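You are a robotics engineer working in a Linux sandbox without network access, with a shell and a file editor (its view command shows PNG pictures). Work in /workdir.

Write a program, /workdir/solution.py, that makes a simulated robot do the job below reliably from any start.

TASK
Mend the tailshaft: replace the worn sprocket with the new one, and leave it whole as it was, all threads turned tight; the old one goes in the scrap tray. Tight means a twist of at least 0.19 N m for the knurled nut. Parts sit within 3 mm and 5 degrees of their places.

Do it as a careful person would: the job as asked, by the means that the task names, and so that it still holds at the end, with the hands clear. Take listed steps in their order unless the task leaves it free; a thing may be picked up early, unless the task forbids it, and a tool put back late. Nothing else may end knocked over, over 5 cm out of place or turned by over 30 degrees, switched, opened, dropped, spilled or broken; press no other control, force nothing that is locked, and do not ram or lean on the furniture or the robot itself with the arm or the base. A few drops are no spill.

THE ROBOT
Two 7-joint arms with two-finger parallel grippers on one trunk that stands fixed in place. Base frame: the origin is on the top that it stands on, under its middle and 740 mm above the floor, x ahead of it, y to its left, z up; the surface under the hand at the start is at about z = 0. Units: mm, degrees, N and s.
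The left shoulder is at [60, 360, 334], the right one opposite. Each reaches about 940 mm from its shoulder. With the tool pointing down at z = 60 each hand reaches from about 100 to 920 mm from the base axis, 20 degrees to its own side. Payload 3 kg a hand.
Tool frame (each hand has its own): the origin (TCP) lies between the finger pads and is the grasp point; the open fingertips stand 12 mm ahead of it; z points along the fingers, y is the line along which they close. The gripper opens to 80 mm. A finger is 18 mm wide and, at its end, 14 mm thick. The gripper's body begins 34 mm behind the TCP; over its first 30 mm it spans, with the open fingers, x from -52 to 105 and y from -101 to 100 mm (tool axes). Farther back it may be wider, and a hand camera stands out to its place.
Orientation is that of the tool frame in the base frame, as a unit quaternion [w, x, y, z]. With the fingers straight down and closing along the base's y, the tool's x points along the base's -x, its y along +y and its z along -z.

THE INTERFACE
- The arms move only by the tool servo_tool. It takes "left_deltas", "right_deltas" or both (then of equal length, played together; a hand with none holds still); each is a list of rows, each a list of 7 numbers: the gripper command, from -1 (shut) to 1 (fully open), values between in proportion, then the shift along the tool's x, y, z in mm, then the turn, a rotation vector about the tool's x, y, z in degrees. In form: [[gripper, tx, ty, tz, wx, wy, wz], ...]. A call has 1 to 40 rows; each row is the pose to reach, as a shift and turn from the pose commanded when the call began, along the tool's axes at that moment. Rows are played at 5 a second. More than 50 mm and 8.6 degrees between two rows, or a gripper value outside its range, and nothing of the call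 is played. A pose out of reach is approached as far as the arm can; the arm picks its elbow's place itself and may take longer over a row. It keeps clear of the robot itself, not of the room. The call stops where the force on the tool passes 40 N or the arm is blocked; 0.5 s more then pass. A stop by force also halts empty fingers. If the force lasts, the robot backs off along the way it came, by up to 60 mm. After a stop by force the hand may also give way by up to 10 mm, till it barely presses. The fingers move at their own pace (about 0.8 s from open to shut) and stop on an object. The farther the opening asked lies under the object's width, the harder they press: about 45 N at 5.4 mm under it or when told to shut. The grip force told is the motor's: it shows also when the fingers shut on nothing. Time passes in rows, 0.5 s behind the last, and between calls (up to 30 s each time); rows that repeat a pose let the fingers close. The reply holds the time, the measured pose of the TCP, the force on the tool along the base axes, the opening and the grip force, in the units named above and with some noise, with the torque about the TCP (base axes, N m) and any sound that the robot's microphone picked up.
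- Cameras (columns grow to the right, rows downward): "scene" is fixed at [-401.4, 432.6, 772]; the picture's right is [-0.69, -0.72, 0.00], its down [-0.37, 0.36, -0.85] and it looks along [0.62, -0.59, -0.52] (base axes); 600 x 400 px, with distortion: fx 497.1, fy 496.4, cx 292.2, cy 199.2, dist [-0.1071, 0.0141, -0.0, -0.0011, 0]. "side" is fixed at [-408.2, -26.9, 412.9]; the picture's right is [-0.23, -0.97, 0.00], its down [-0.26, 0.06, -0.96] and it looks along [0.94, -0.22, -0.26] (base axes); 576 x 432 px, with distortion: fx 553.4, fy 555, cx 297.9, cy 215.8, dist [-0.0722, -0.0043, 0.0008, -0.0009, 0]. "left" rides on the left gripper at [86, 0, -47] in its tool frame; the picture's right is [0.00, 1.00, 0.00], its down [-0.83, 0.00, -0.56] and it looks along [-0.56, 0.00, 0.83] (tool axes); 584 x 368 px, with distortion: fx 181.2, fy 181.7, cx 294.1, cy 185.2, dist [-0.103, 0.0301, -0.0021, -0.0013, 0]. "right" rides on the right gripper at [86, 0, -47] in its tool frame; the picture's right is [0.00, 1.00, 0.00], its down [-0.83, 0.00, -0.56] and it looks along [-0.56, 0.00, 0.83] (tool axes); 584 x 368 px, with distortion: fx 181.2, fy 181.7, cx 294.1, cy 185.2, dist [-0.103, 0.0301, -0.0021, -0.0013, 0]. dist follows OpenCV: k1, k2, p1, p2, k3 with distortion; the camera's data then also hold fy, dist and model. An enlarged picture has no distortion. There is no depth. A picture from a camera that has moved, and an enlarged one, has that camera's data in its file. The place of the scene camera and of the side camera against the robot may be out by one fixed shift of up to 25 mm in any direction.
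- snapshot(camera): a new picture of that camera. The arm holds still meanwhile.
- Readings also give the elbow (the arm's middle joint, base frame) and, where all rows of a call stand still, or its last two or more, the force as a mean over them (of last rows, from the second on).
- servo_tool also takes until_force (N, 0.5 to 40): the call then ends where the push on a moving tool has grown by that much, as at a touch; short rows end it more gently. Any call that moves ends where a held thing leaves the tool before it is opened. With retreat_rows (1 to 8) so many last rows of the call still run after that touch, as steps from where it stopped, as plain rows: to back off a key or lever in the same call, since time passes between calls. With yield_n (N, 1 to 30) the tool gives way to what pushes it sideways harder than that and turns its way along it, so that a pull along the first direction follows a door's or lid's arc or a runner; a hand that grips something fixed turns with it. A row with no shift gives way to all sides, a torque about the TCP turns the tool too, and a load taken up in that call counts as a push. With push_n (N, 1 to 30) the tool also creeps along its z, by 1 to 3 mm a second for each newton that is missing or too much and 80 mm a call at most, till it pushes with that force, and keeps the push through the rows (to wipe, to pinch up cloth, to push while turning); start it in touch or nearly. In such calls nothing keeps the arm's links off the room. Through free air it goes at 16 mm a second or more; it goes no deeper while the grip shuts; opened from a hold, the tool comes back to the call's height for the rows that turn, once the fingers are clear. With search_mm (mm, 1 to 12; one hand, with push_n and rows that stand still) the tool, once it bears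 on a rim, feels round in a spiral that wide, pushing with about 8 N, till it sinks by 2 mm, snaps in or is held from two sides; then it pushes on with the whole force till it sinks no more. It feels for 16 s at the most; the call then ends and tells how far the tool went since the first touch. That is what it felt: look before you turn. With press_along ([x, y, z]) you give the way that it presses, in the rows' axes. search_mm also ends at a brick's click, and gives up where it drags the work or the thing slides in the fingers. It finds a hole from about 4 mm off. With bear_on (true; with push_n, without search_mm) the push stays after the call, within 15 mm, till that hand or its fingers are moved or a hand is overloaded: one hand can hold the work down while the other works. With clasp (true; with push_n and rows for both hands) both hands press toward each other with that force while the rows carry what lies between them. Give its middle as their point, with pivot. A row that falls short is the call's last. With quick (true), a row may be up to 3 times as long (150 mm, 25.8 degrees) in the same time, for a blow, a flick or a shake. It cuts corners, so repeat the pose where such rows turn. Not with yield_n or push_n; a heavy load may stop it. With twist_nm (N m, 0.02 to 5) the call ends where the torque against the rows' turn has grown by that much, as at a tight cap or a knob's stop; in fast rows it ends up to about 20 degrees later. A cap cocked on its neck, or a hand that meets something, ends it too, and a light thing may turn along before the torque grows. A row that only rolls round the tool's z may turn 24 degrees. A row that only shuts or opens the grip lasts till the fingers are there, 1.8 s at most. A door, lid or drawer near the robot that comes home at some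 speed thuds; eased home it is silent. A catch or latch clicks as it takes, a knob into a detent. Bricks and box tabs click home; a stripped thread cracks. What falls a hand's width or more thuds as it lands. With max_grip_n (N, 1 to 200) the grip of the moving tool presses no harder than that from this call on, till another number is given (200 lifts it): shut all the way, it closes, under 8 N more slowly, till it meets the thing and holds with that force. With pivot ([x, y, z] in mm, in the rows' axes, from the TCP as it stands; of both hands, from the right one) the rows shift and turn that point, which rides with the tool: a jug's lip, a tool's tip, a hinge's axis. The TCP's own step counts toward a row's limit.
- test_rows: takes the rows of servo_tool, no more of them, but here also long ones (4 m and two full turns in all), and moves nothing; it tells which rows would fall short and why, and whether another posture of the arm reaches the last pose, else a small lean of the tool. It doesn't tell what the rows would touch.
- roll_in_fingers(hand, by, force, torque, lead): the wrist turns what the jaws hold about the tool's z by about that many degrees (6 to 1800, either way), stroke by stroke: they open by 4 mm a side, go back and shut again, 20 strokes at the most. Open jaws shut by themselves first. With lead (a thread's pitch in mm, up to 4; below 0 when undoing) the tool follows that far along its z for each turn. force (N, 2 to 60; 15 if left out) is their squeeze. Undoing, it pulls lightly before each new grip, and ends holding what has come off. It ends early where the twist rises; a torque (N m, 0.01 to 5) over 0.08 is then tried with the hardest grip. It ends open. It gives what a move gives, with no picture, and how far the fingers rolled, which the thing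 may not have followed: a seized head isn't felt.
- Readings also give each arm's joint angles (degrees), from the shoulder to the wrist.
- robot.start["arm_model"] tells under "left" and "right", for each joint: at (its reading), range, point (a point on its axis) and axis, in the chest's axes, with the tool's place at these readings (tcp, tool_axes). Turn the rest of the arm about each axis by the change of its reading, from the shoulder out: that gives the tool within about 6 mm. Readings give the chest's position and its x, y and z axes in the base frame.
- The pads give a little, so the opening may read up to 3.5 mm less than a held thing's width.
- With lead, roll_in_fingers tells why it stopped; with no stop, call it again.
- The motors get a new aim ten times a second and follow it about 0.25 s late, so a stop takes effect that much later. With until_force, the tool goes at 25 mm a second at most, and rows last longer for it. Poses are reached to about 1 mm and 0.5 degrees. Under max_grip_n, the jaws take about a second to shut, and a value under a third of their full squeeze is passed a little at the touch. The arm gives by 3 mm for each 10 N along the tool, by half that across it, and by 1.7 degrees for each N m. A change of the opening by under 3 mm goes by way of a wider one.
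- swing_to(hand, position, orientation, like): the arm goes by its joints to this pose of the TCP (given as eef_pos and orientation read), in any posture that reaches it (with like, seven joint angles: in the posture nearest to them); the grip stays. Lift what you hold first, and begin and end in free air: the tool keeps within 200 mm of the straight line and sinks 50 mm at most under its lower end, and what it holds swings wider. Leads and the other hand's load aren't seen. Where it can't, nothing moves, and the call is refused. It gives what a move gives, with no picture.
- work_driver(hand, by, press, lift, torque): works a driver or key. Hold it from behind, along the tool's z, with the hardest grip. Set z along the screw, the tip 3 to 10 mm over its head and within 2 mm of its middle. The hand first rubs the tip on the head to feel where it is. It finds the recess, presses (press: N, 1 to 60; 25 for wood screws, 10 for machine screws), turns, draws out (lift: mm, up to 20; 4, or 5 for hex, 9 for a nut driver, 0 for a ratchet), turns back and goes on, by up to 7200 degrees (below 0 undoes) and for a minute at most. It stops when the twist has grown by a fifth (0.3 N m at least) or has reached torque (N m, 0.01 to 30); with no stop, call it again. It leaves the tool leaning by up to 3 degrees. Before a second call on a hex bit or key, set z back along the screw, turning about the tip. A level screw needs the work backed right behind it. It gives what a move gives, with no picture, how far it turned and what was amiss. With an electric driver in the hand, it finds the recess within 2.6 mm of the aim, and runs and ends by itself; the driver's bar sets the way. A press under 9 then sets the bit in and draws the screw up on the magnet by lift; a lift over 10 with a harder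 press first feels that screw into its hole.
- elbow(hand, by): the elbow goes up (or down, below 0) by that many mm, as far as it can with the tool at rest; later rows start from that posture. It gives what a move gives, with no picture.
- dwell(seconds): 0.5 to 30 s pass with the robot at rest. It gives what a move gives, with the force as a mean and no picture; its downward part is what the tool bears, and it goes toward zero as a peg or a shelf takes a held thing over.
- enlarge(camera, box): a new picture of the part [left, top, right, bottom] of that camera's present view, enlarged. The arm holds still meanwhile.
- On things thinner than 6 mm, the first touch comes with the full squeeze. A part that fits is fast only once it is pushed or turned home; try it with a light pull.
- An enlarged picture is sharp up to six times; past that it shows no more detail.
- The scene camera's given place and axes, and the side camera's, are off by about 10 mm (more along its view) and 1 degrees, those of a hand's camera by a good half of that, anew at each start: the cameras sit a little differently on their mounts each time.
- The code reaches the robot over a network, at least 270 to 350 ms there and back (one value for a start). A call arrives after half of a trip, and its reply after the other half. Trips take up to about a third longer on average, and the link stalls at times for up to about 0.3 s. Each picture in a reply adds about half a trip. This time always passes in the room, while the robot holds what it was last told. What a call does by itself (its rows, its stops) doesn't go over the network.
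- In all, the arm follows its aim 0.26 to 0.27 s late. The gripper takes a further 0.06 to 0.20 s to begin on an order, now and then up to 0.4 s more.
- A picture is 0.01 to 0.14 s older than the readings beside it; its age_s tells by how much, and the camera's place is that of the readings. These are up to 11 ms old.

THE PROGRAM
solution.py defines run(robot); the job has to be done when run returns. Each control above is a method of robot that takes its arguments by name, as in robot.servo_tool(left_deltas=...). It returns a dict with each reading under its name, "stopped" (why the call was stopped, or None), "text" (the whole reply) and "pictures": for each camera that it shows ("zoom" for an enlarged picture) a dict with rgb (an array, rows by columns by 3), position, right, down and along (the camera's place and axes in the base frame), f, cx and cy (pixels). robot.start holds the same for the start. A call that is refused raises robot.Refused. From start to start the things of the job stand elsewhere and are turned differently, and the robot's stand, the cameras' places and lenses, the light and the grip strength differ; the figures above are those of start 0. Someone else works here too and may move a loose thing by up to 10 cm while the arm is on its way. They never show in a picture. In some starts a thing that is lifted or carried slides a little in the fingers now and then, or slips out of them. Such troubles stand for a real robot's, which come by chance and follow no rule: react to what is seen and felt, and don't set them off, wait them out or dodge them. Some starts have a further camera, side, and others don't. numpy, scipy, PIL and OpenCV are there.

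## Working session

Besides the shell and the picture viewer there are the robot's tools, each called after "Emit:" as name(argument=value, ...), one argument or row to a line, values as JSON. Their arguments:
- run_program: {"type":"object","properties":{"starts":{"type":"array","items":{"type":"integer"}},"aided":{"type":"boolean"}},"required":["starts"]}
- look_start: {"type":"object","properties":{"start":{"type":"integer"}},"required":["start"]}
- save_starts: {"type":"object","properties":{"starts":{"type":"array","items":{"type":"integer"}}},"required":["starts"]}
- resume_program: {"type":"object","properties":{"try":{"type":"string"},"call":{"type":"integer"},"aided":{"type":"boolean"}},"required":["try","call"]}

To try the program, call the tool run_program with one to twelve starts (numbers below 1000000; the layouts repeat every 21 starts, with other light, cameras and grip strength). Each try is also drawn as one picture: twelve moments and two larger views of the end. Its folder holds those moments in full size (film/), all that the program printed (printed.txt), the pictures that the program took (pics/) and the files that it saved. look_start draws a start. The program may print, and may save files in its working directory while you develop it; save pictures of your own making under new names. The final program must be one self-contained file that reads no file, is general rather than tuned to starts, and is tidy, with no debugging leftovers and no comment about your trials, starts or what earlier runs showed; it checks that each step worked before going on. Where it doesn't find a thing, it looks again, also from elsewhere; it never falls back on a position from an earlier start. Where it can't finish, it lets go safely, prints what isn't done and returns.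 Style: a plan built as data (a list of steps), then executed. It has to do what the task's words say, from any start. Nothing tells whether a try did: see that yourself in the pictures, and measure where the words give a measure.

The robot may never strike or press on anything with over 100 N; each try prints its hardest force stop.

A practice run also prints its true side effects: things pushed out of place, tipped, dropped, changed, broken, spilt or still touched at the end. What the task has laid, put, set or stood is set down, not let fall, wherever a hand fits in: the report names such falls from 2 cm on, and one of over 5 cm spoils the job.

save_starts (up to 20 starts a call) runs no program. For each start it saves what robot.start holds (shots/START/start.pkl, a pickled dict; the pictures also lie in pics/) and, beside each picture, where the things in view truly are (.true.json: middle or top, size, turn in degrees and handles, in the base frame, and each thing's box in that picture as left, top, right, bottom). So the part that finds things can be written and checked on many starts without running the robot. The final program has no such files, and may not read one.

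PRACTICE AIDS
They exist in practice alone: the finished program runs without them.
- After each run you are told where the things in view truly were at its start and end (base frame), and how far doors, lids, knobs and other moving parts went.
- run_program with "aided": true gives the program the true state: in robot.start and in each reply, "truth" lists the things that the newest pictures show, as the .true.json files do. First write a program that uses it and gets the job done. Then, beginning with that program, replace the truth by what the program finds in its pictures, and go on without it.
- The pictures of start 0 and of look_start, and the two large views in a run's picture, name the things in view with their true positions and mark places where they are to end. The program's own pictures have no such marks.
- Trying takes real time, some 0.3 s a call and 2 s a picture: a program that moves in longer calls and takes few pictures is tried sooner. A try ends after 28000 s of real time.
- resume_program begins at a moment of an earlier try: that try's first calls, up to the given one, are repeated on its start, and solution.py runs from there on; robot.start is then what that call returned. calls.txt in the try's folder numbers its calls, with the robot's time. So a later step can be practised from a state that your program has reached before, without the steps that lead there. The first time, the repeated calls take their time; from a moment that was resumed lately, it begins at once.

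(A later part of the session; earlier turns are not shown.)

```bash
cd /workdir; ls runs | tail -5; for s in 1 5 12; do cp runs/021_start$s/log.pkl data/r21_$s.pkl; echo "== $s"; grep -E "capsiz|RIGHTED|TROUBLE|pick |passed its|search \(|match.*tilt [1-9]" runs/021_start$s/log.txt | awk '$1>140' | sed 's/  */ /g; s/knurled //; s/from \[[^]]*\] //; s/; the commanded.*//' | cut -c1-150 | grep -vE "q 0\.[012]" | head -44; done
```

```text
020_start8
020_start9
021_start1
021_start12
021_start5
== 1
 176.9 capsize nut [379.2 -82.9 16.4 75.0 47.0]
 204.7 match nut -> [382.8 -86.0 0.0 67.0] q 0.47 true [384.0, -86.0, 18.0] yaw -16.0 tilt 90
 204.7 match nut -> [383.9 -85.0 0.0 75.2] q 0.32 true [384.0, -86.0, 18.0] yaw -16.0 tilt 90
 204.7 capsized nut on edge [382.8 -86.0 0.0 67.0] true [384.0, -86.0, 18.0] yaw -16.0 tilt 90
 204.7 capsize nut [381.8 -88.3 17.6 67.0 45.0]
 232.7 match nut -> [382.8 -76.7 0.0 60.0] q 0.38 true [382.0, -79.0, 8.0] yaw -47.0 tilt 180
 232.7 match nut -> [382.5 -77.3 0.0 60.0] q 0.53 true [382.0, -79.0, 8.0] yaw -47.0 tilt 180
 232.7 capsized nut upside down [382.5 -77.3 0.0 60.0] true [382.0, -79.0, 8.0] yaw -47.0 tilt 180
 232.7 pick nut left tilt 47 w 35.2 pose [381.7 -80.2 16.4 75.0 47.0] cost 14
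 239.8 match nut -> [382.3 -77.4 0.0 60.0] q 0.64 true [382.0, -79.0, 8.0] yaw -47.0 tilt 180
 239.8 match nut -> [382.1 -77.8 0.0 60.0] q 0.64 true [382.0, -79.0, 8.0] yaw -47.0 tilt 180
 260.6 search ('nut',)
 260.6 search ('nut',)
 260.6 RIGHTED nut upright [386.9 -52.9 0.0 0.0] true [387.0, -53.0, 8.0] yaw 21.0 tilt 0
 260.6 capsize nut [386.9 -55.9 16.4 90.0 47.0]
 293.6 match nut -> [369.0 -78.7 0.0 65.2] q 0.43 true [369.0, -79.0, 17.0] yaw -26.0 tilt 90
 293.6 match nut -> [368.4 -79.3 0.0 58.9] q 0.32 true [369.0, -79.0, 17.0] yaw -26.0 tilt 90
 293.6 capsized nut on edge [369.0 -78.7 0.0 65.2] true [369.0, -79.0, 17.0] yaw -26.0 tilt 90
 293.6 pick nut left tilt 30 w 35.2 pose [369.0 -78.7 17.6 65.2 30.0] cost 5
 321.5 match nut -> [379.1 -82.4 0.0 60.0] q 0.38 true [378.0, -84.0, 8.0] yaw -15.0 tilt 180
 321.5 match nut -> [378.7 -82.8 0.0 60.0] q 0.47 true [378.0, -84.0, 8.0] yaw -15.0 tilt 180
 321.5 pick nut left tilt 47 w 35.2 pose [377.9 -85.7 16.4 75.0 47.0] cost 14
 328.1 match nut -> [378.7 -82.8 0.0 60.0] q 0.61 true [378.0, -84.0, 8.0] yaw -15.0 tilt 180
 328.1 match nut -> [378.6 -83.3 0.0 60.0] q 0.65 true [378.0, -84.0, 8.0] yaw -15.0 tilt 180
 349.2 search ('nut',)
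 349.2 search ('nut',)
 349.2 RIGHTED nut upright [393.0 -57.9 0.0 0.0] true [393.0, -59.0, 8.0] yaw -29.0 tilt 0
 349.2 pick thrust collar left tilt 0 w 26.0 pose [215.3 0.8 119.6 285.1 0.0] cost 11
 382.2 capsize thrust collar [379.7 57.0 16.4 85.0 47.0]
 408.6 match thrust collar -> [333.4 -116.9 0.0 16.2] q 0.61 true [332.0, -117.0, 12.0] yaw -77.0 tilt 90
 408.6 capsized thrust collar on edge [333.4 -116.9 0.0 16.2] true [332.0, -117.0, 12.0] yaw -77.0 tilt 90
 408.6 pick thrust collar left tilt 30 w 26.0 pose [333.4 -116.9 16.5 196.2 30.0] cost 20
 438.8 search ('thrust collar',)
 438.8 RIGHTED thrust collar upright [341.5 -120.2 0.0 0.0] true [341.0, -122.0, 4.0] yaw -144.0 tilt 0
 438.8 pick shaft bearing left tilt 0 w 35.0 pose [215.3 0.8 107.6 210.1 0.0] cost 10
 467.2 capsize shaft bearing [398.1 37.7 16.4 410.0 47.0]
 494.1 match shaft bearing -> [333.0 15.7 0.0 60.9] q 0.60 true [334.0, 17.0, 18.0] yaw -29.0 tilt 90
 494.1 capsized shaft bearing on edge [333.0 15.7 0.0 60.9] true [334.0, 17.0, 18.0] yaw -29.0 tilt 90
 494.1 pick shaft bearing left tilt 30 w 35.0 pose [333.0 15.7 17.5 240.9 30.0] cost 10
 527.1 search ('shaft bearing',)
 527.1 RIGHTED shaft bearing upright [338.8 18.0 0.0 0.0] true [338.0, 17.0, 6.0] yaw 104.0 tilt 0
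 527.1 pick spacer sleeve left tilt 45 w 28.0 pose [216.6 -1.4 94.4 120.1 45.0] cost 5
 559.8 capsize spacer sleeve [363.0 -199.7 16.4 185.0 47.0]
 584.0 match spacer sleeve -> [358.6 -201.6 0.0 46.0] q 0.73 true [357.0, -203.0, 13.0] yaw 136.0 tilt 90
== 5
 159.8 capsize nut [377.7 -181.9 16.4 400.0 47.0]
 185.7 match nut -> [382.9 -185.5 0.0 132.2] q 0.43 true [382.0, -185.0, 18.0] yaw 46.0 tilt 90
 185.7 capsized nut on edge [382.9 -185.5 0.0 132.2] true [382.0, -185.0, 18.0] yaw 46.0 tilt 90
 185.7 capsize nut [381.3 -183.7 17.6 312.2 45.0]
 216.5 capsized nut upright [373.7 -20.1 0.0 165.0] true [373.0, -20.0, 8.0] yaw -67.0 tilt 0
 216.5 search ('nut',)
 216.5 RIGHTED nut upright [373.7 -20.2 0.0 0.0] true [373.0, -20.0, 8.0] yaw -67.0 tilt 0
 216.5 capsize nut [371.8 -22.5 16.4 50.0 47.0]
 245.3 search ('nut',)
 245.3 capsized nut upright [404.3 -199.9 0.0 0.0] true [405.0, -201.0, 8.0] yaw 26.0 tilt 0
 245.3 search ('nut',)
 245.3 RIGHTED nut upright [404.4 -200.0 0.0 0.0] true [405.0, -201.0, 8.0] yaw 26.0 tilt 0
 245.3 pick thrust collar left tilt 0 w 26.0 pose [215.8 -100.3 119.6 165.2 0.0] cost 3
 282.7 capsize thrust collar [357.3 1.3 16.4 335.0 47.0]
 310.8 match thrust collar -> [361.9 -8.8 0.0 121.1] q 0.67 true [362.0, -10.0, 12.0] yaw 30.0 tilt 90
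 310.8 capsized thrust collar on edge [361.9 -8.8 0.0 121.1] true [362.0, -10.0, 12.0] yaw 30.0 tilt 90
 310.8 pick thrust collar left tilt 30 w 26.0 pose [361.9 -8.8 16.5 301.1 30.0] cost 16
 339.5 search ('thrust collar',)
 339.5 RIGHTED thrust collar upright [320.5 36.9 0.0 0.0] true [320.0, 37.0, 4.0] yaw -173.0 tilt 0
 339.5 pick shaft bearing left tilt 0 w 35.0 pose [215.8 -100.3 107.6 165.2 0.0] cost 5
 367.2 capsize shaft bearing [378.1 -22.3 16.4 410.0 47.0]
 394.5 match shaft bearing -> [384.8 -26.5 0.0 165.3] q 0.67 true [384.0, -26.0, 18.0] yaw 76.0 tilt 90
 394.5 capsized shaft bearing on edge [384.8 -26.5 0.0 165.3] true [384.0, -26.0, 18.0] yaw 76.0 tilt 90
 394.5 pick shaft bearing left tilt 30 w 35.0 pose [384.8 -26.5 17.5 345.3 30.0] cost 12
 424.8 search ('shaft bearing',)
 424.8 RIGHTED shaft bearing upright [376.1 -20.1 0.0 0.0] true [376.0, -20.0, 6.0] yaw -145.0 tilt 0
 424.8 pick spacer sleeve left tilt 45 w 28.0 pose [218.2 -99.6 94.4 195.2 45.0] cost 6
 453.2 capsize spacer sleeve [322.1 122.1 16.4 225.0 47.0]
 479.0 match spacer sleeve -> [321.3 122.7 0.0 -45.3] q 0.70 true [320.0, 124.0, 13.0] yaw 45.0 tilt 90
 479.0 capsized spacer sleeve on edge [321.3 122.7 0.0 -45.3] true [320.0, 124.0, 13.0] yaw 45.0 tilt 90
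 479.0 pick spacer sleeve left tilt 30 w 28.0 pose [321.3 122.7 16.5 134.7 30.0] cost 11
 507.9 search ('spacer sleeve',)
 507.9 RIGHTED spacer sleeve upright [320.9 120.2 0.0 0.0] true [320.0, 121.0, 8.0] yaw -143.0 tilt 0
== 12
 185.7 capsize nut [340.0 -3.0 16.4 90.0 47.0]
 212.3 match nut -> [336.7 -4.0 0.0 56.8] q 0.45 true [337.0, -3.0, 18.0] yaw -33.0 tilt 90
 212.3 capsized nut on edge [336.7 -4.0 0.0 56.8] true [337.0, -3.0, 18.0] yaw -33.0 tilt 90
 212.3 capsize nut [335.3 -6.1 17.6 56.8 45.0]
 240.6 match nut -> [341.9 1.3 -0.0 60.0] q 0.36 true [342.0, 1.0, 8.0] yaw -109.0 tilt 180
 240.6 match nut -> [341.9 0.7 0.0 60.0] q 0.54 true [342.0, 1.0, 8.0] yaw -109.0 tilt 180
 240.6 capsized nut upside down [341.9 0.7 0.0 60.0] true [342.0, 1.0, 8.0] yaw -109.0 tilt 180
 240.6 pick nut left tilt 47 w 35.2 pose [341.9 -2.3 16.4 90.0 47.0] cost 14
 247.4 match nut -> [341.1 1.5 0.0 60.0] q 0.67 true [342.0, 1.0, 8.0] yaw -109.0 tilt 180
 247.4 match nut -> [341.1 0.9 0.0 60.0] q 0.60 true [342.0, 1.0, 8.0] yaw -109.0 tilt 180
 269.5 match nut -> [326.9 -12.2 0.0 77.1] q 0.33 true [331.0, 0.0, 17.0] yaw 148.0 tilt 90
 269.5 match nut -> [329.3 -2.0 0.0 58.0] q 0.49 true [331.0, 0.0, 17.0] yaw 148.0 tilt 90
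 269.5 pick nut left tilt 30 w 35.2 pose [329.3 -2.0 17.6 58.0 30.0] cost 8
 299.8 search ('nut',)
 299.8 RIGHTED nut upright [342.8 7.5 0.0 0.0] true [343.0, 8.0, 8.0] yaw 119.0 tilt 0
 299.8 capsize nut [342.0 4.6 16.4 75.0 47.0]
 329.7 match nut -> [336.9 -3.5 0.0 62.4] q 0.45 true [338.0, -2.0, 18.0] yaw 150.0 tilt 90
 329.7 capsized nut on edge [336.9 -3.5 0.0 62.4] true [338.0, -2.0, 18.0] yaw 150.0 tilt 90
 329.7 pick nut left tilt 30 w 35.2 pose [336.9 -3.5 17.6 62.4 30.0] cost 6
 360.5 match nut -> [341.6 -2.2 0.0 75.0] q 0.30 true [342.0, -3.0, 8.0] yaw -151.0 tilt 180
 360.5 match nut -> [341.5 -3.0 0.0 75.0] q 0.57 true [342.0, -3.0, 8.0] yaw -151.0 tilt 180
 360.5 pick nut left tilt 47 w 35.2 pose [340.7 -5.9 16.4 75.0 47.0] cost 14
 368.3 match nut -> [341.3 -2.7 0.0 75.0] q 0.65 true [342.0, -3.0, 8.0] yaw -151.0 tilt 180
 368.3 match nut -> [341.0 -3.3 0.0 75.0] q 0.54 true [342.0, -3.0, 8.0] yaw -151.0 tilt 180
 368.3 search ('nut',)
 368.3 match nut -> [341.3 -2.7 0.0 0.0] q 0.67 true [342.0, -3.0, 8.0] yaw -151.0 tilt 180
 368.3 match nut -> [341.2 -3.4 0.0 0.0] q 0.55 true [342.0, -3.0, 8.0] yaw -151.0 tilt 180
 368.3 RIGHTED nut upright [341.3 -2.7 0.0 0.0] true [342.0, -3.0, 8.0] yaw -151.0 tilt 180
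 368.3 pick thrust collar left tilt 0 w 26.0 pose [164.5 -50.3 119.6 104.3 0.0] cost 9
 399.0 capsize thrust collar [341.9 -77.7 16.4 230.0 47.0]
 426.9 capsized thrust collar upright [325.6 -95.0 0.0 45.0] true [325.0, -96.0, 4.0] yaw 22.0 tilt 0
 426.9 search ('thrust collar',)
 426.9 RIGHTED thrust collar upright [325.4 -95.0 0.0 0.0] true [325.0, -96.0, 4.0] yaw 22.0 tilt 0
 426.9 pick shaft bearing left tilt 0 w 35.0 pose [164.5 -50.3 107.6 359.3 0.0] cost 7
 462.6 capsize shaft bearing [262.3 -1.9 16.4 140.0 47.0]
 491.0 match shaft bearing -> [356.5 70.5 0.0 44.9] q 0.57 true [358.0, 72.0, 18.0] yaw 135.0 tilt 90
 491.0 capsized shaft bearing on edge [356.5 70.5 0.0 44.9] true [358.0, 72.0, 18.0] yaw 135.0 tilt 90
 491.0 pick shaft bearing left tilt 30 w 35.0 pose [356.5 70.5 17.5 224.9 30.0] cost 10
 517.5 #236 servo_tool l deltas=9 until_force=3 [359.7 80.1 15.0 -135.0 -21.9] w 33.6 F [-1.1 0.4 1.3] STOP stopped in row 9 (left hand): the force on
 521.5 search ('shaft bearing',)
 521.5 match shaft bearing -> [339.8 50.2 0.0 0.0] q 0.31 true [359.0, 80.0, 11.0] yaw 180.0 tilt 18
 537.4 match shaft bearing -> [362.1 81.4 0.0 0.0] q 0.37 true [359.0, 80.0, 11.0] yaw 180.0 tilt 18
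 537.4 search ('shaft bearing',)
 537.4 match shaft bearing -> [360.8 82.0 0.0 0.0] q 0.36 true [359.0, 80.0, 11.0] yaw 180.0 tilt 18
```

```bash
cd /workdir && ls && wc -l src/*.py
```

```text
build.sh
built.py
data
dev
grid.py
mk.sh
mont.py
pics
runs
shots
solution.py
src
start0
sub.py
tools_list.py
viz
   70 src/10_head.py
   91 src/15_parts.py
  151 src/20_arm.py
  206 src/30_room.py
  164 src/40_plan.py
   92 src/50_motion.py
  247 src/60_vision.py
  257 src/70_worker.py
  461 src/80_job.py
 1739 total
```

```bash
cd /workdir && cat src/10_head.py src/15_parts.py src/20_arm.py
```

```text
"""Mend the tailshaft: strip the shaft, scrap the worn sprocket, fit the new one, rebuild and tighten.

Units are mm, degrees, N and s. A tool pose is (x, y, z, azimuth, tilt): the hand's camera lies
toward the azimuth, and the fingers lean that way by the tilt. Leaning by 45 degrees lets the
tall shaft pass between the gripper's body and its camera.
"""
from collections import namedtuple
from contextlib import suppress
from functools import cached_property
from itertools import islice

import cv2
import numpy as np
from scipy import ndimage, optimize, spatial
from scipy.spatial.transform import Rotation

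UP = np.array([0.0, 0.0, 1.0])
HANDS = ("left", "right")


class Trouble(Exception):
    """A step did not work; the message says what was seen or felt."""


class Refusal(Trouble):
    """The robot would not carry out a call."""


class Lost(Trouble):
    """A thing is nowhere to be seen."""


def wrap(angle, period=360.0):
    return (np.asarray(angle) + period / 2) % period - period / 2


def heading(angle):
    a = np.radians(angle)
    return np.stack([np.cos(a), np.sin(a)], -1)


def bearing_of(vector):
    vector = np.asarray(vector)
    return np.degrees(np.arctan2(vector[..., 1], vector[..., 0]))


def to_local(xy, place):
    """Plane points in the frame of place = (x, y, yaw)."""
    c, s = heading(place[2])
    dx, dy = xy[..., 0] - place[0], xy[..., 1] - place[1]
    return c * dx + s * dy, c * dy - s * dx


def from_local(points, place):
    """Points (..., 3) of a thing that stands at place = (x, y, yaw), in the base frame."""
    place = np.asarray(place, float)
    a = np.radians(place[..., 2:3])
    x, y, z = np.moveaxis(np.asarray(points, float), -1, 0)
    px = place[..., 0:1] + np.cos(a) * x - np.sin(a) * y
    py = place[..., 1:2] + np.sin(a) * x + np.cos(a) * y
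    return np.stack([px, py, z + 0 * px], -1)


def placed(points, place):
    """The same for place = (x, y, z, yaw)."""
    return from_local(points, place[..., [0, 1, 3]]) + place[..., None, 2:3] * UP


def other(hand):
    return "left" if hand == "right" else "right"


# ---------------------------------------------------------------- the parts

# bore: its radius, or half its side where it is square. seat: height of the part's underside on the shaft.
Part = namedtuple("Part", "radius height bore square seat")
NUT, COLLAR, BEARING, SLEEVE = "knurled nut", "thrust collar", "shaft bearing", "spacer sleeve"
DISC, WORN, NEW = "guide disc", "worn sprocket", "new sprocket"
TRAY, SHAFT, BENCH, LEAFLET = "scrap tray", "tailshaft", "bench", "leaflet"
PARTS = {
    NUT: Part(17.6, 15.3, 6.7, False, 114.5),
    COLLAR: Part(13.0, 8.0, 7.7, False, 106.0),
    BEARING: Part(17.5, 12.0, 8.1, False, 94.0),
    SLEEVE: Part(14.0, 16.0, 7.7, False, 78.0),
    DISC: Part(28.0, 12.0, 9.3, True, 66.0),
    WORN: Part(35.0, 28.0, 9.3, True, 38.0),
    NEW: Part(35.0, 28.0, 9.3, True, 38.0),
}
UPRIGHT, UPSIDE_DOWN, ON_EDGE = "upright", "upside down", "on edge"  # only the nut's two faces differ
# The shaft is square up to its shoulder, round up to its step, and threaded above that.
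PLATE_TOP, SHOULDER, STEP, SHAFT_TOP, THREAD_START, PITCH = 10.0, 75.5, 112.0, 130.0, 124.7, 1.75
HUB_RADIUS, TEETH_TOP, TOOTH_ANGLE = 20.7, 20.0, 30.0
BOSS_RADIUS, BOSS_HEIGHT = 11.0, 5.0  # under the nut
TRAY_HALF, TRAY_RIM, TRAY_FLOOR = (75.0, 60.0), 30.0, 4.0
LEAFLET_HALF, LEAFLET_SECTION = 210.0, np.array([[-96.5, 0], [38, 265], [96.5, 0]])  # a tent of card

# tips: how far the fingers' lowest corner stays over the part's underside.
# period: the jaws meet the part alike after a turn of so many degrees.
# landing: the same hold with the hand leaning the other way, to tip the part over as it is set down.
Grasp = namedtuple("Grasp", "tilt tips width period fits_shaft landing", defaults=[None])
LOWEST_TIPS = 1.6


def snag_of(name):
    """The height of a part's underside where it may catch on its way down the shaft."""
    return THREAD_START if name == NUT else SHOULDER if PARTS[name].square else STEP


def finger_drop(tilt):
    """How far the fingers' lowest corner is under the TCP."""
    return heading(abs(tilt)) @ [12, 9]


def tipping_grasp(half_length, half_height, width, period, tilt, landing_tilt):
    grasp = Grasp(tilt, max(LOWEST_TIPS, half_height - finger_drop(tilt)), width, period, False)
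    (ahead, _, up), (c, s) = grip_offset(grasp), heading(tilt - landing_tilt)
    tips = (ahead + half_length) * s - up * c - finger_drop(landing_tilt)
    return grasp._replace(landing=grasp._replace(tilt=landing_tilt, tips=max(LOWEST_TIPS, tips)))


def grasps_of(name, lie=UPRIGHT):
    """The ways to hold a part, the best first."""
    part = PARTS[name]
    width = 2 * part.radius
    if lie == UPSIDE_DOWN:
        return [tipping_grasp(part.radius, part.height / 2, width, 5, 47, -30)]
    if lie == ON_EDGE:
        return [tipping_grasp(part.height / 2, part.radius, width, 180, tilt, -22) for tilt in (45, 30)]
    if name in (WORN, NEW):
        return ([Grasp(45, 6.5, width, TOOTH_ANGLE, True)]
                + [Grasp(tilt, TEETH_TOP + 1.2, 2 * HUB_RADIUS, 3, False) for tilt in (0, 20, 35, 45, 55, -15, -28)])
    fitting = {NUT: [0], SLEEVE: [45], DISC: [45]}.get(name, [0, 45])
    tilts = fitting + [tilt for tilt in (0, 45, 25, -22) if tilt not in fitting]
    return [Grasp(tilt, LOWEST_TIPS, width, 5, tilt in fitting) for tilt in tilts]


def opening_for(grasp):
    return min(80.0, grasp.width + 16)


def grip_offset(grasp):
    """The middle of the part's underside from the TCP: toward the azimuth, to its left, up."""
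    c, s = heading(abs(grasp.tilt))
    return np.array([max(0.0, 12.5 * s - 9 * c), 0.0, -grasp.tips - finger_drop(grasp.tilt)])


def holding_poses(place, azimuths, tilt, offset):
    """The tool poses (n, 5) that have a part so held at place = (x, y, z, yaw)."""
    azimuths = np.atleast_1d(azimuths).astype(float)
    turns = np.stack([0 * azimuths, 0 * azimuths, azimuths], -1)
    position = place[:3] - from_local(offset[None], turns)[:, 0]
    return np.column_stack([position, azimuths, np.full_like(azimuths, tilt)])


def part_balls(name, tilt, offset):
    """Balls over a held part, in the tool frame."""
    part = PARTS[name]
    size = min(part.height / 2 + 2, part.radius)
    ring = (part.radius - size + 2) * heading(np.arange(0, 360, 45))
    centres = np.column_stack([ring, np.full(8, part.height / 2)]) + offset
    return np.column_stack([centres @ tool_axes([0, 0, 0, 0, tilt]), np.full(8, size)])


# ---------------------------------------------------------------- the arms

BASE = {"left": np.array([60.0, 360.0, 1.0]), "right": np.array([60.0, -360.0, 1.0])}
SIGN = {"left": np.array([-1.0, 1, -1, 1, -1, 1, -1]), "right": np.ones(7)}
Q_MIN = np.array([-164.0, -99, -164, 6, -164, -33, -209])
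Q_MAX = np.array([164.0, 99, 164, 174, 164, 179, 119])
# With all joints at zero an arm stands straight up; its joints turn about z and y in turn.
JOINT_POINT = np.array([[0, 0, 333], [0, 0, 333], [0, 0, 333], [82.5, 0, 649],
                        [0, 0, 1033], [0, 0, 1033], [-88, 0, 1033]])
JOINT_AXIS = np.array([[0.0, j % 2, 1 - j % 2] for j in range(7)])
TCP_AT_ZERO = np.array([-88.0, 0.0, 1240.0])
# Balls that cover the right arm in that posture: link, x, y, z, radius. The left arm is its mirror image.
# The last five are the hand, roughly.
ARM_BALLS = np.array([
    [0, 0, 0, 170, 62], [0, 0, -20, 245, 60], [0, 0, -72, 333, 58], [0, 0, -25, 333, 58],
    [1, 0, 72, 333, 58], [1, 0, 25, 333, 58], [1, 0, 20, 425, 60], [1, 0, 0, 500, 58],
    [2, 10, 0, 565, 58], [2, 82, 58, 649, 55], [2, 55, 30, 620, 55],
    [3, 82, -58, 649, 55], [3, 40, -25, 690, 55], [3, 0, 0, 745, 56],
    [4, 0, 0, 805, 56], [4, 0, 45, 855, 45], [4, 0, 78, 905, 33], [4, 0, 90, 960, 33],
    [4, 0, 82, 1033, 49], [4, 0, 35, 1033, 49],
    [5, 0, 0, 1033, 50], [5, -45, 0, 1025, 48], [5, -88, 0, 995, 48], [5, -88, 0, 1045, 48],
    [6, -88, 0, 1100, 46], [6, -88, 65, 1118, 26], [6, -88, -65, 1118, 26],
    [6, -88, 0, 1180, 42], [6, -88, 66, 1180, 40], [6, -88, -66, 1180, 40], [6, -88, 0, 1230, 35],
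    [6, 4, 0, 1185, 22]], float)
BALL_LINK = ARM_BALLS[:, 0].astype(int)
ARM_RADII = ARM_BALLS[:, 4]
INNER, OUTER, FREE_LINKS = slice(0, 9), slice(18, None), slice(8, -5)
# Balls over the gripper's body, its block and its camera, in the tool frame: x, y, z, radius.
HAND_BALLS = np.array(
    [[x, y, -42, 9] for x in (-12, 12) for y in np.linspace(-93, 93, 9)]
    + [[0, y, -75, 25] for y in np.linspace(-78, 78, 5)]
    + [[-46, y, z, 9] for y in (-10, 10) for z in (-40, -66)]
    + [[92, 0, -55, 21], [65, 0, -76, 9], [42, 0, -88, 9]], float)
CAMERA_AT = np.array([86.0, 0, -47])


def finger_balls(width):
    return np.array([[0, s * (width / 2 + y), z, r] for s in (-1, 1)
                     for y, z, r in ((6, 3, 9), (10, -12, 9), (18, -27, 10))], float)


def tool_axes(pose):
    """Rotation matrices (..., 3, 3) of poses (..., 5)."""
    pose = np.asarray(pose, float)
    a, t = np.radians(pose[..., 3]), np.radians(pose[..., 4])
    ca, sa, ct, st = np.cos(a), np.sin(a), np.cos(t), np.sin(t)
    rows = [[ct * ca, sa, st * ca], [ct * sa, -ca, st * sa], [st, 0 * st, -ct]]
    return np.stack([np.stack(r, -1) for r in rows], -2)


def pose_from(position, axes):
    azimuth = np.degrees(np.arctan2(axes[0, 1], -axes[1, 1]))
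    return np.array([*position, azimuth, np.degrees(np.arctan2(axes[2, 0], -axes[2, 2]))])


def turned(frame, joint, angle):
    """frame (..., 3, 3) turned by angle (radians) about that joint's own axis."""
    i, j = (2, 0) if joint % 2 else (0, 1)
    c, s = np.cos(angle)[..., None], np.sin(angle)[..., None]
    out = frame.copy()
    out[..., i] = c * frame[..., i] + s * frame[..., j]
    out[..., j] = c * frame[..., j] - s * frame[..., i]
    return out


def link_frames(hand, q):
    """Axes (..., 7, 3, 3) and joint points (..., 7, 3) of the links for joint angles (..., 7)."""
    q = np.radians(np.asarray(q) * SIGN[hand])
    frame = np.broadcast_to(np.eye(3), q.shape[:-1] + (3, 3))
    point, last, frames, points = BASE[hand], np.zeros(3), [], []
    for j in range(7):
        point = point + frame @ (JOINT_POINT[j] - last)
        frame, last = turned(frame, j, q[..., j]), JOINT_POINT[j]
        frames.append(frame)
        points.append(point)
    return np.stack(frames, -3), np.stack(points, -2)


def tool_place(frames, points):
    axes = frames[..., 6, :, :]
    return points[..., 6, :] + axes @ (TCP_AT_ZERO - JOINT_POINT[6]), axes


def arm_centres(hand, q):
    frames, points = link_frames(hand, q)
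    offsets = (ARM_BALLS[:, 1:4] - JOINT_POINT[BALL_LINK]) * [1, SIGN[hand][0], 1]
    return points[..., BALL_LINK, :] + np.einsum("...kab,kb->...ka", frames[..., BALL_LINK, :, :], offsets)


def tool_centres(position, axes, balls):
    return position[..., None, :] + balls[:, :3] @ np.swapaxes(axes, -1, -2)


def follow(hand, q, positions, goals):
    """Joint angles (n, m, 7) along tool places (n, m), by least joint motion as the robot does it.

    NaN from where a path cannot be followed.
    """
    path, lost = [], np.zeros(len(q), bool)
    for k in range(positions.shape[1]):
        for _ in range(3):
            frames, points = link_frames(hand, q)
            position, axes = tool_place(frames, points)
            twist = 0.5 * np.cross(axes, goals[:, k], axis=1).sum(2)
            error = np.concatenate([(positions[:, k] - position) / 1000, twist], 1)
            spin = np.einsum("njab,jb->nja", frames, JOINT_AXIS) * SIGN[hand][:, None]
            columns = np.concatenate([np.cross(spin, position[:, None] - points) / 1000, spin], 2)
            gram = np.swapaxes(columns, 1, 2) @ columns + 2e-5 * np.eye(6)
            step = np.degrees(columns @ np.linalg.solve(gram, error[..., None]))[..., 0]
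            q = q + step * np.minimum(1, 15 / (np.abs(step).max(1, keepdims=True) + 1e-9))
        lost |= np.abs(step).max(1) > 1
        path.append(np.where(lost[:, None], np.nan, q))
    return np.stack(path, 1)


def joint_room(q):
    """Degrees left to the nearest joint limit; NaN counts as none."""
    return np.nan_to_num(np.minimum(q - Q_MIN, Q_MAX - q).min(-1), nan=-99.0)


def postures(hand, poses):
    """All postures (n, m, 7) that reach poses (n, 5), over the last joint's range; NaN where none."""
    upper, fore = np.hypot(82.5, 316), np.hypot(82.5, 384)
    q7 = np.radians(np.arange(Q_MIN[6] + 6, Q_MAX[6] - 5, 3.0)) * SIGN[hand][6] + np.zeros((len(poses), 1))
    frame6 = turned(np.broadcast_to(tool_axes(poses)[:, None], q7.shape + (3, 3)), 6, -q7)
    reach = poses[:, None, :3] - frame6 @ (TCP_AT_ZERO - JOINT_POINT[5]) - BASE[hand] - JOINT_POINT[0]
    span = np.linalg.norm(reach, axis=-1)
    u, found = reach / span[..., None], []
    with np.errstate(invalid="ignore", divide="ignore"):
        q4 = (np.arctan2(82.5, 316) + np.arctan2(82.5, 384)
              + np.arccos((span ** 2 - upper ** 2 - fore ** 2) / (2 * upper * fore)))
        lean = q4 - np.arctan2(82.5 - 82.5 * np.cos(q4) + 384 * np.sin(q4),
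                               316 + 82.5 * np.sin(q4) + 384 * np.cos(q4))
        along = (u * frame6[..., 1]).sum(-1)
        across = frame6[..., 1] - along[..., None] * u
        size = np.linalg.norm(across, axis=-1)
        across, c = across / size[..., None], -along / (np.tan(lean) * size)
        for swivel in (1, -1):
            e = c[..., None] * across + swivel * np.sqrt(1 - c * c)[..., None] * np.cross(u, across)
            forearm, hinge = np.cos(lean)[..., None] * u + np.sin(lean)[..., None] * e, np.cross(u, e)
            frame4 = np.stack([np.cross(hinge, forearm), hinge, forearm], -1)
            frame3, m = turned(frame4, 3, -q4), np.swapaxes(frame4, -1, -2) @ frame6
            q5, q6 = np.arctan2(-m[..., 0, 1], m[..., 1, 1]), np.arctan2(-m[..., 2, 0], m[..., 2, 2])
            for s in (1, -1):
                found.append(np.stack([np.arctan2(s * frame3[..., 1, 2], s * frame3[..., 0, 2]),
                                       s * np.arccos(np.clip(frame3[..., 2, 2], -1, 1)),
                                       np.arctan2(s * frame3[..., 2, 1], -s * frame3[..., 2, 0]),
                                       q4, q5, q6, q7], -1))
    return np.degrees(np.concatenate(found, 1)) * SIGN[hand]
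```

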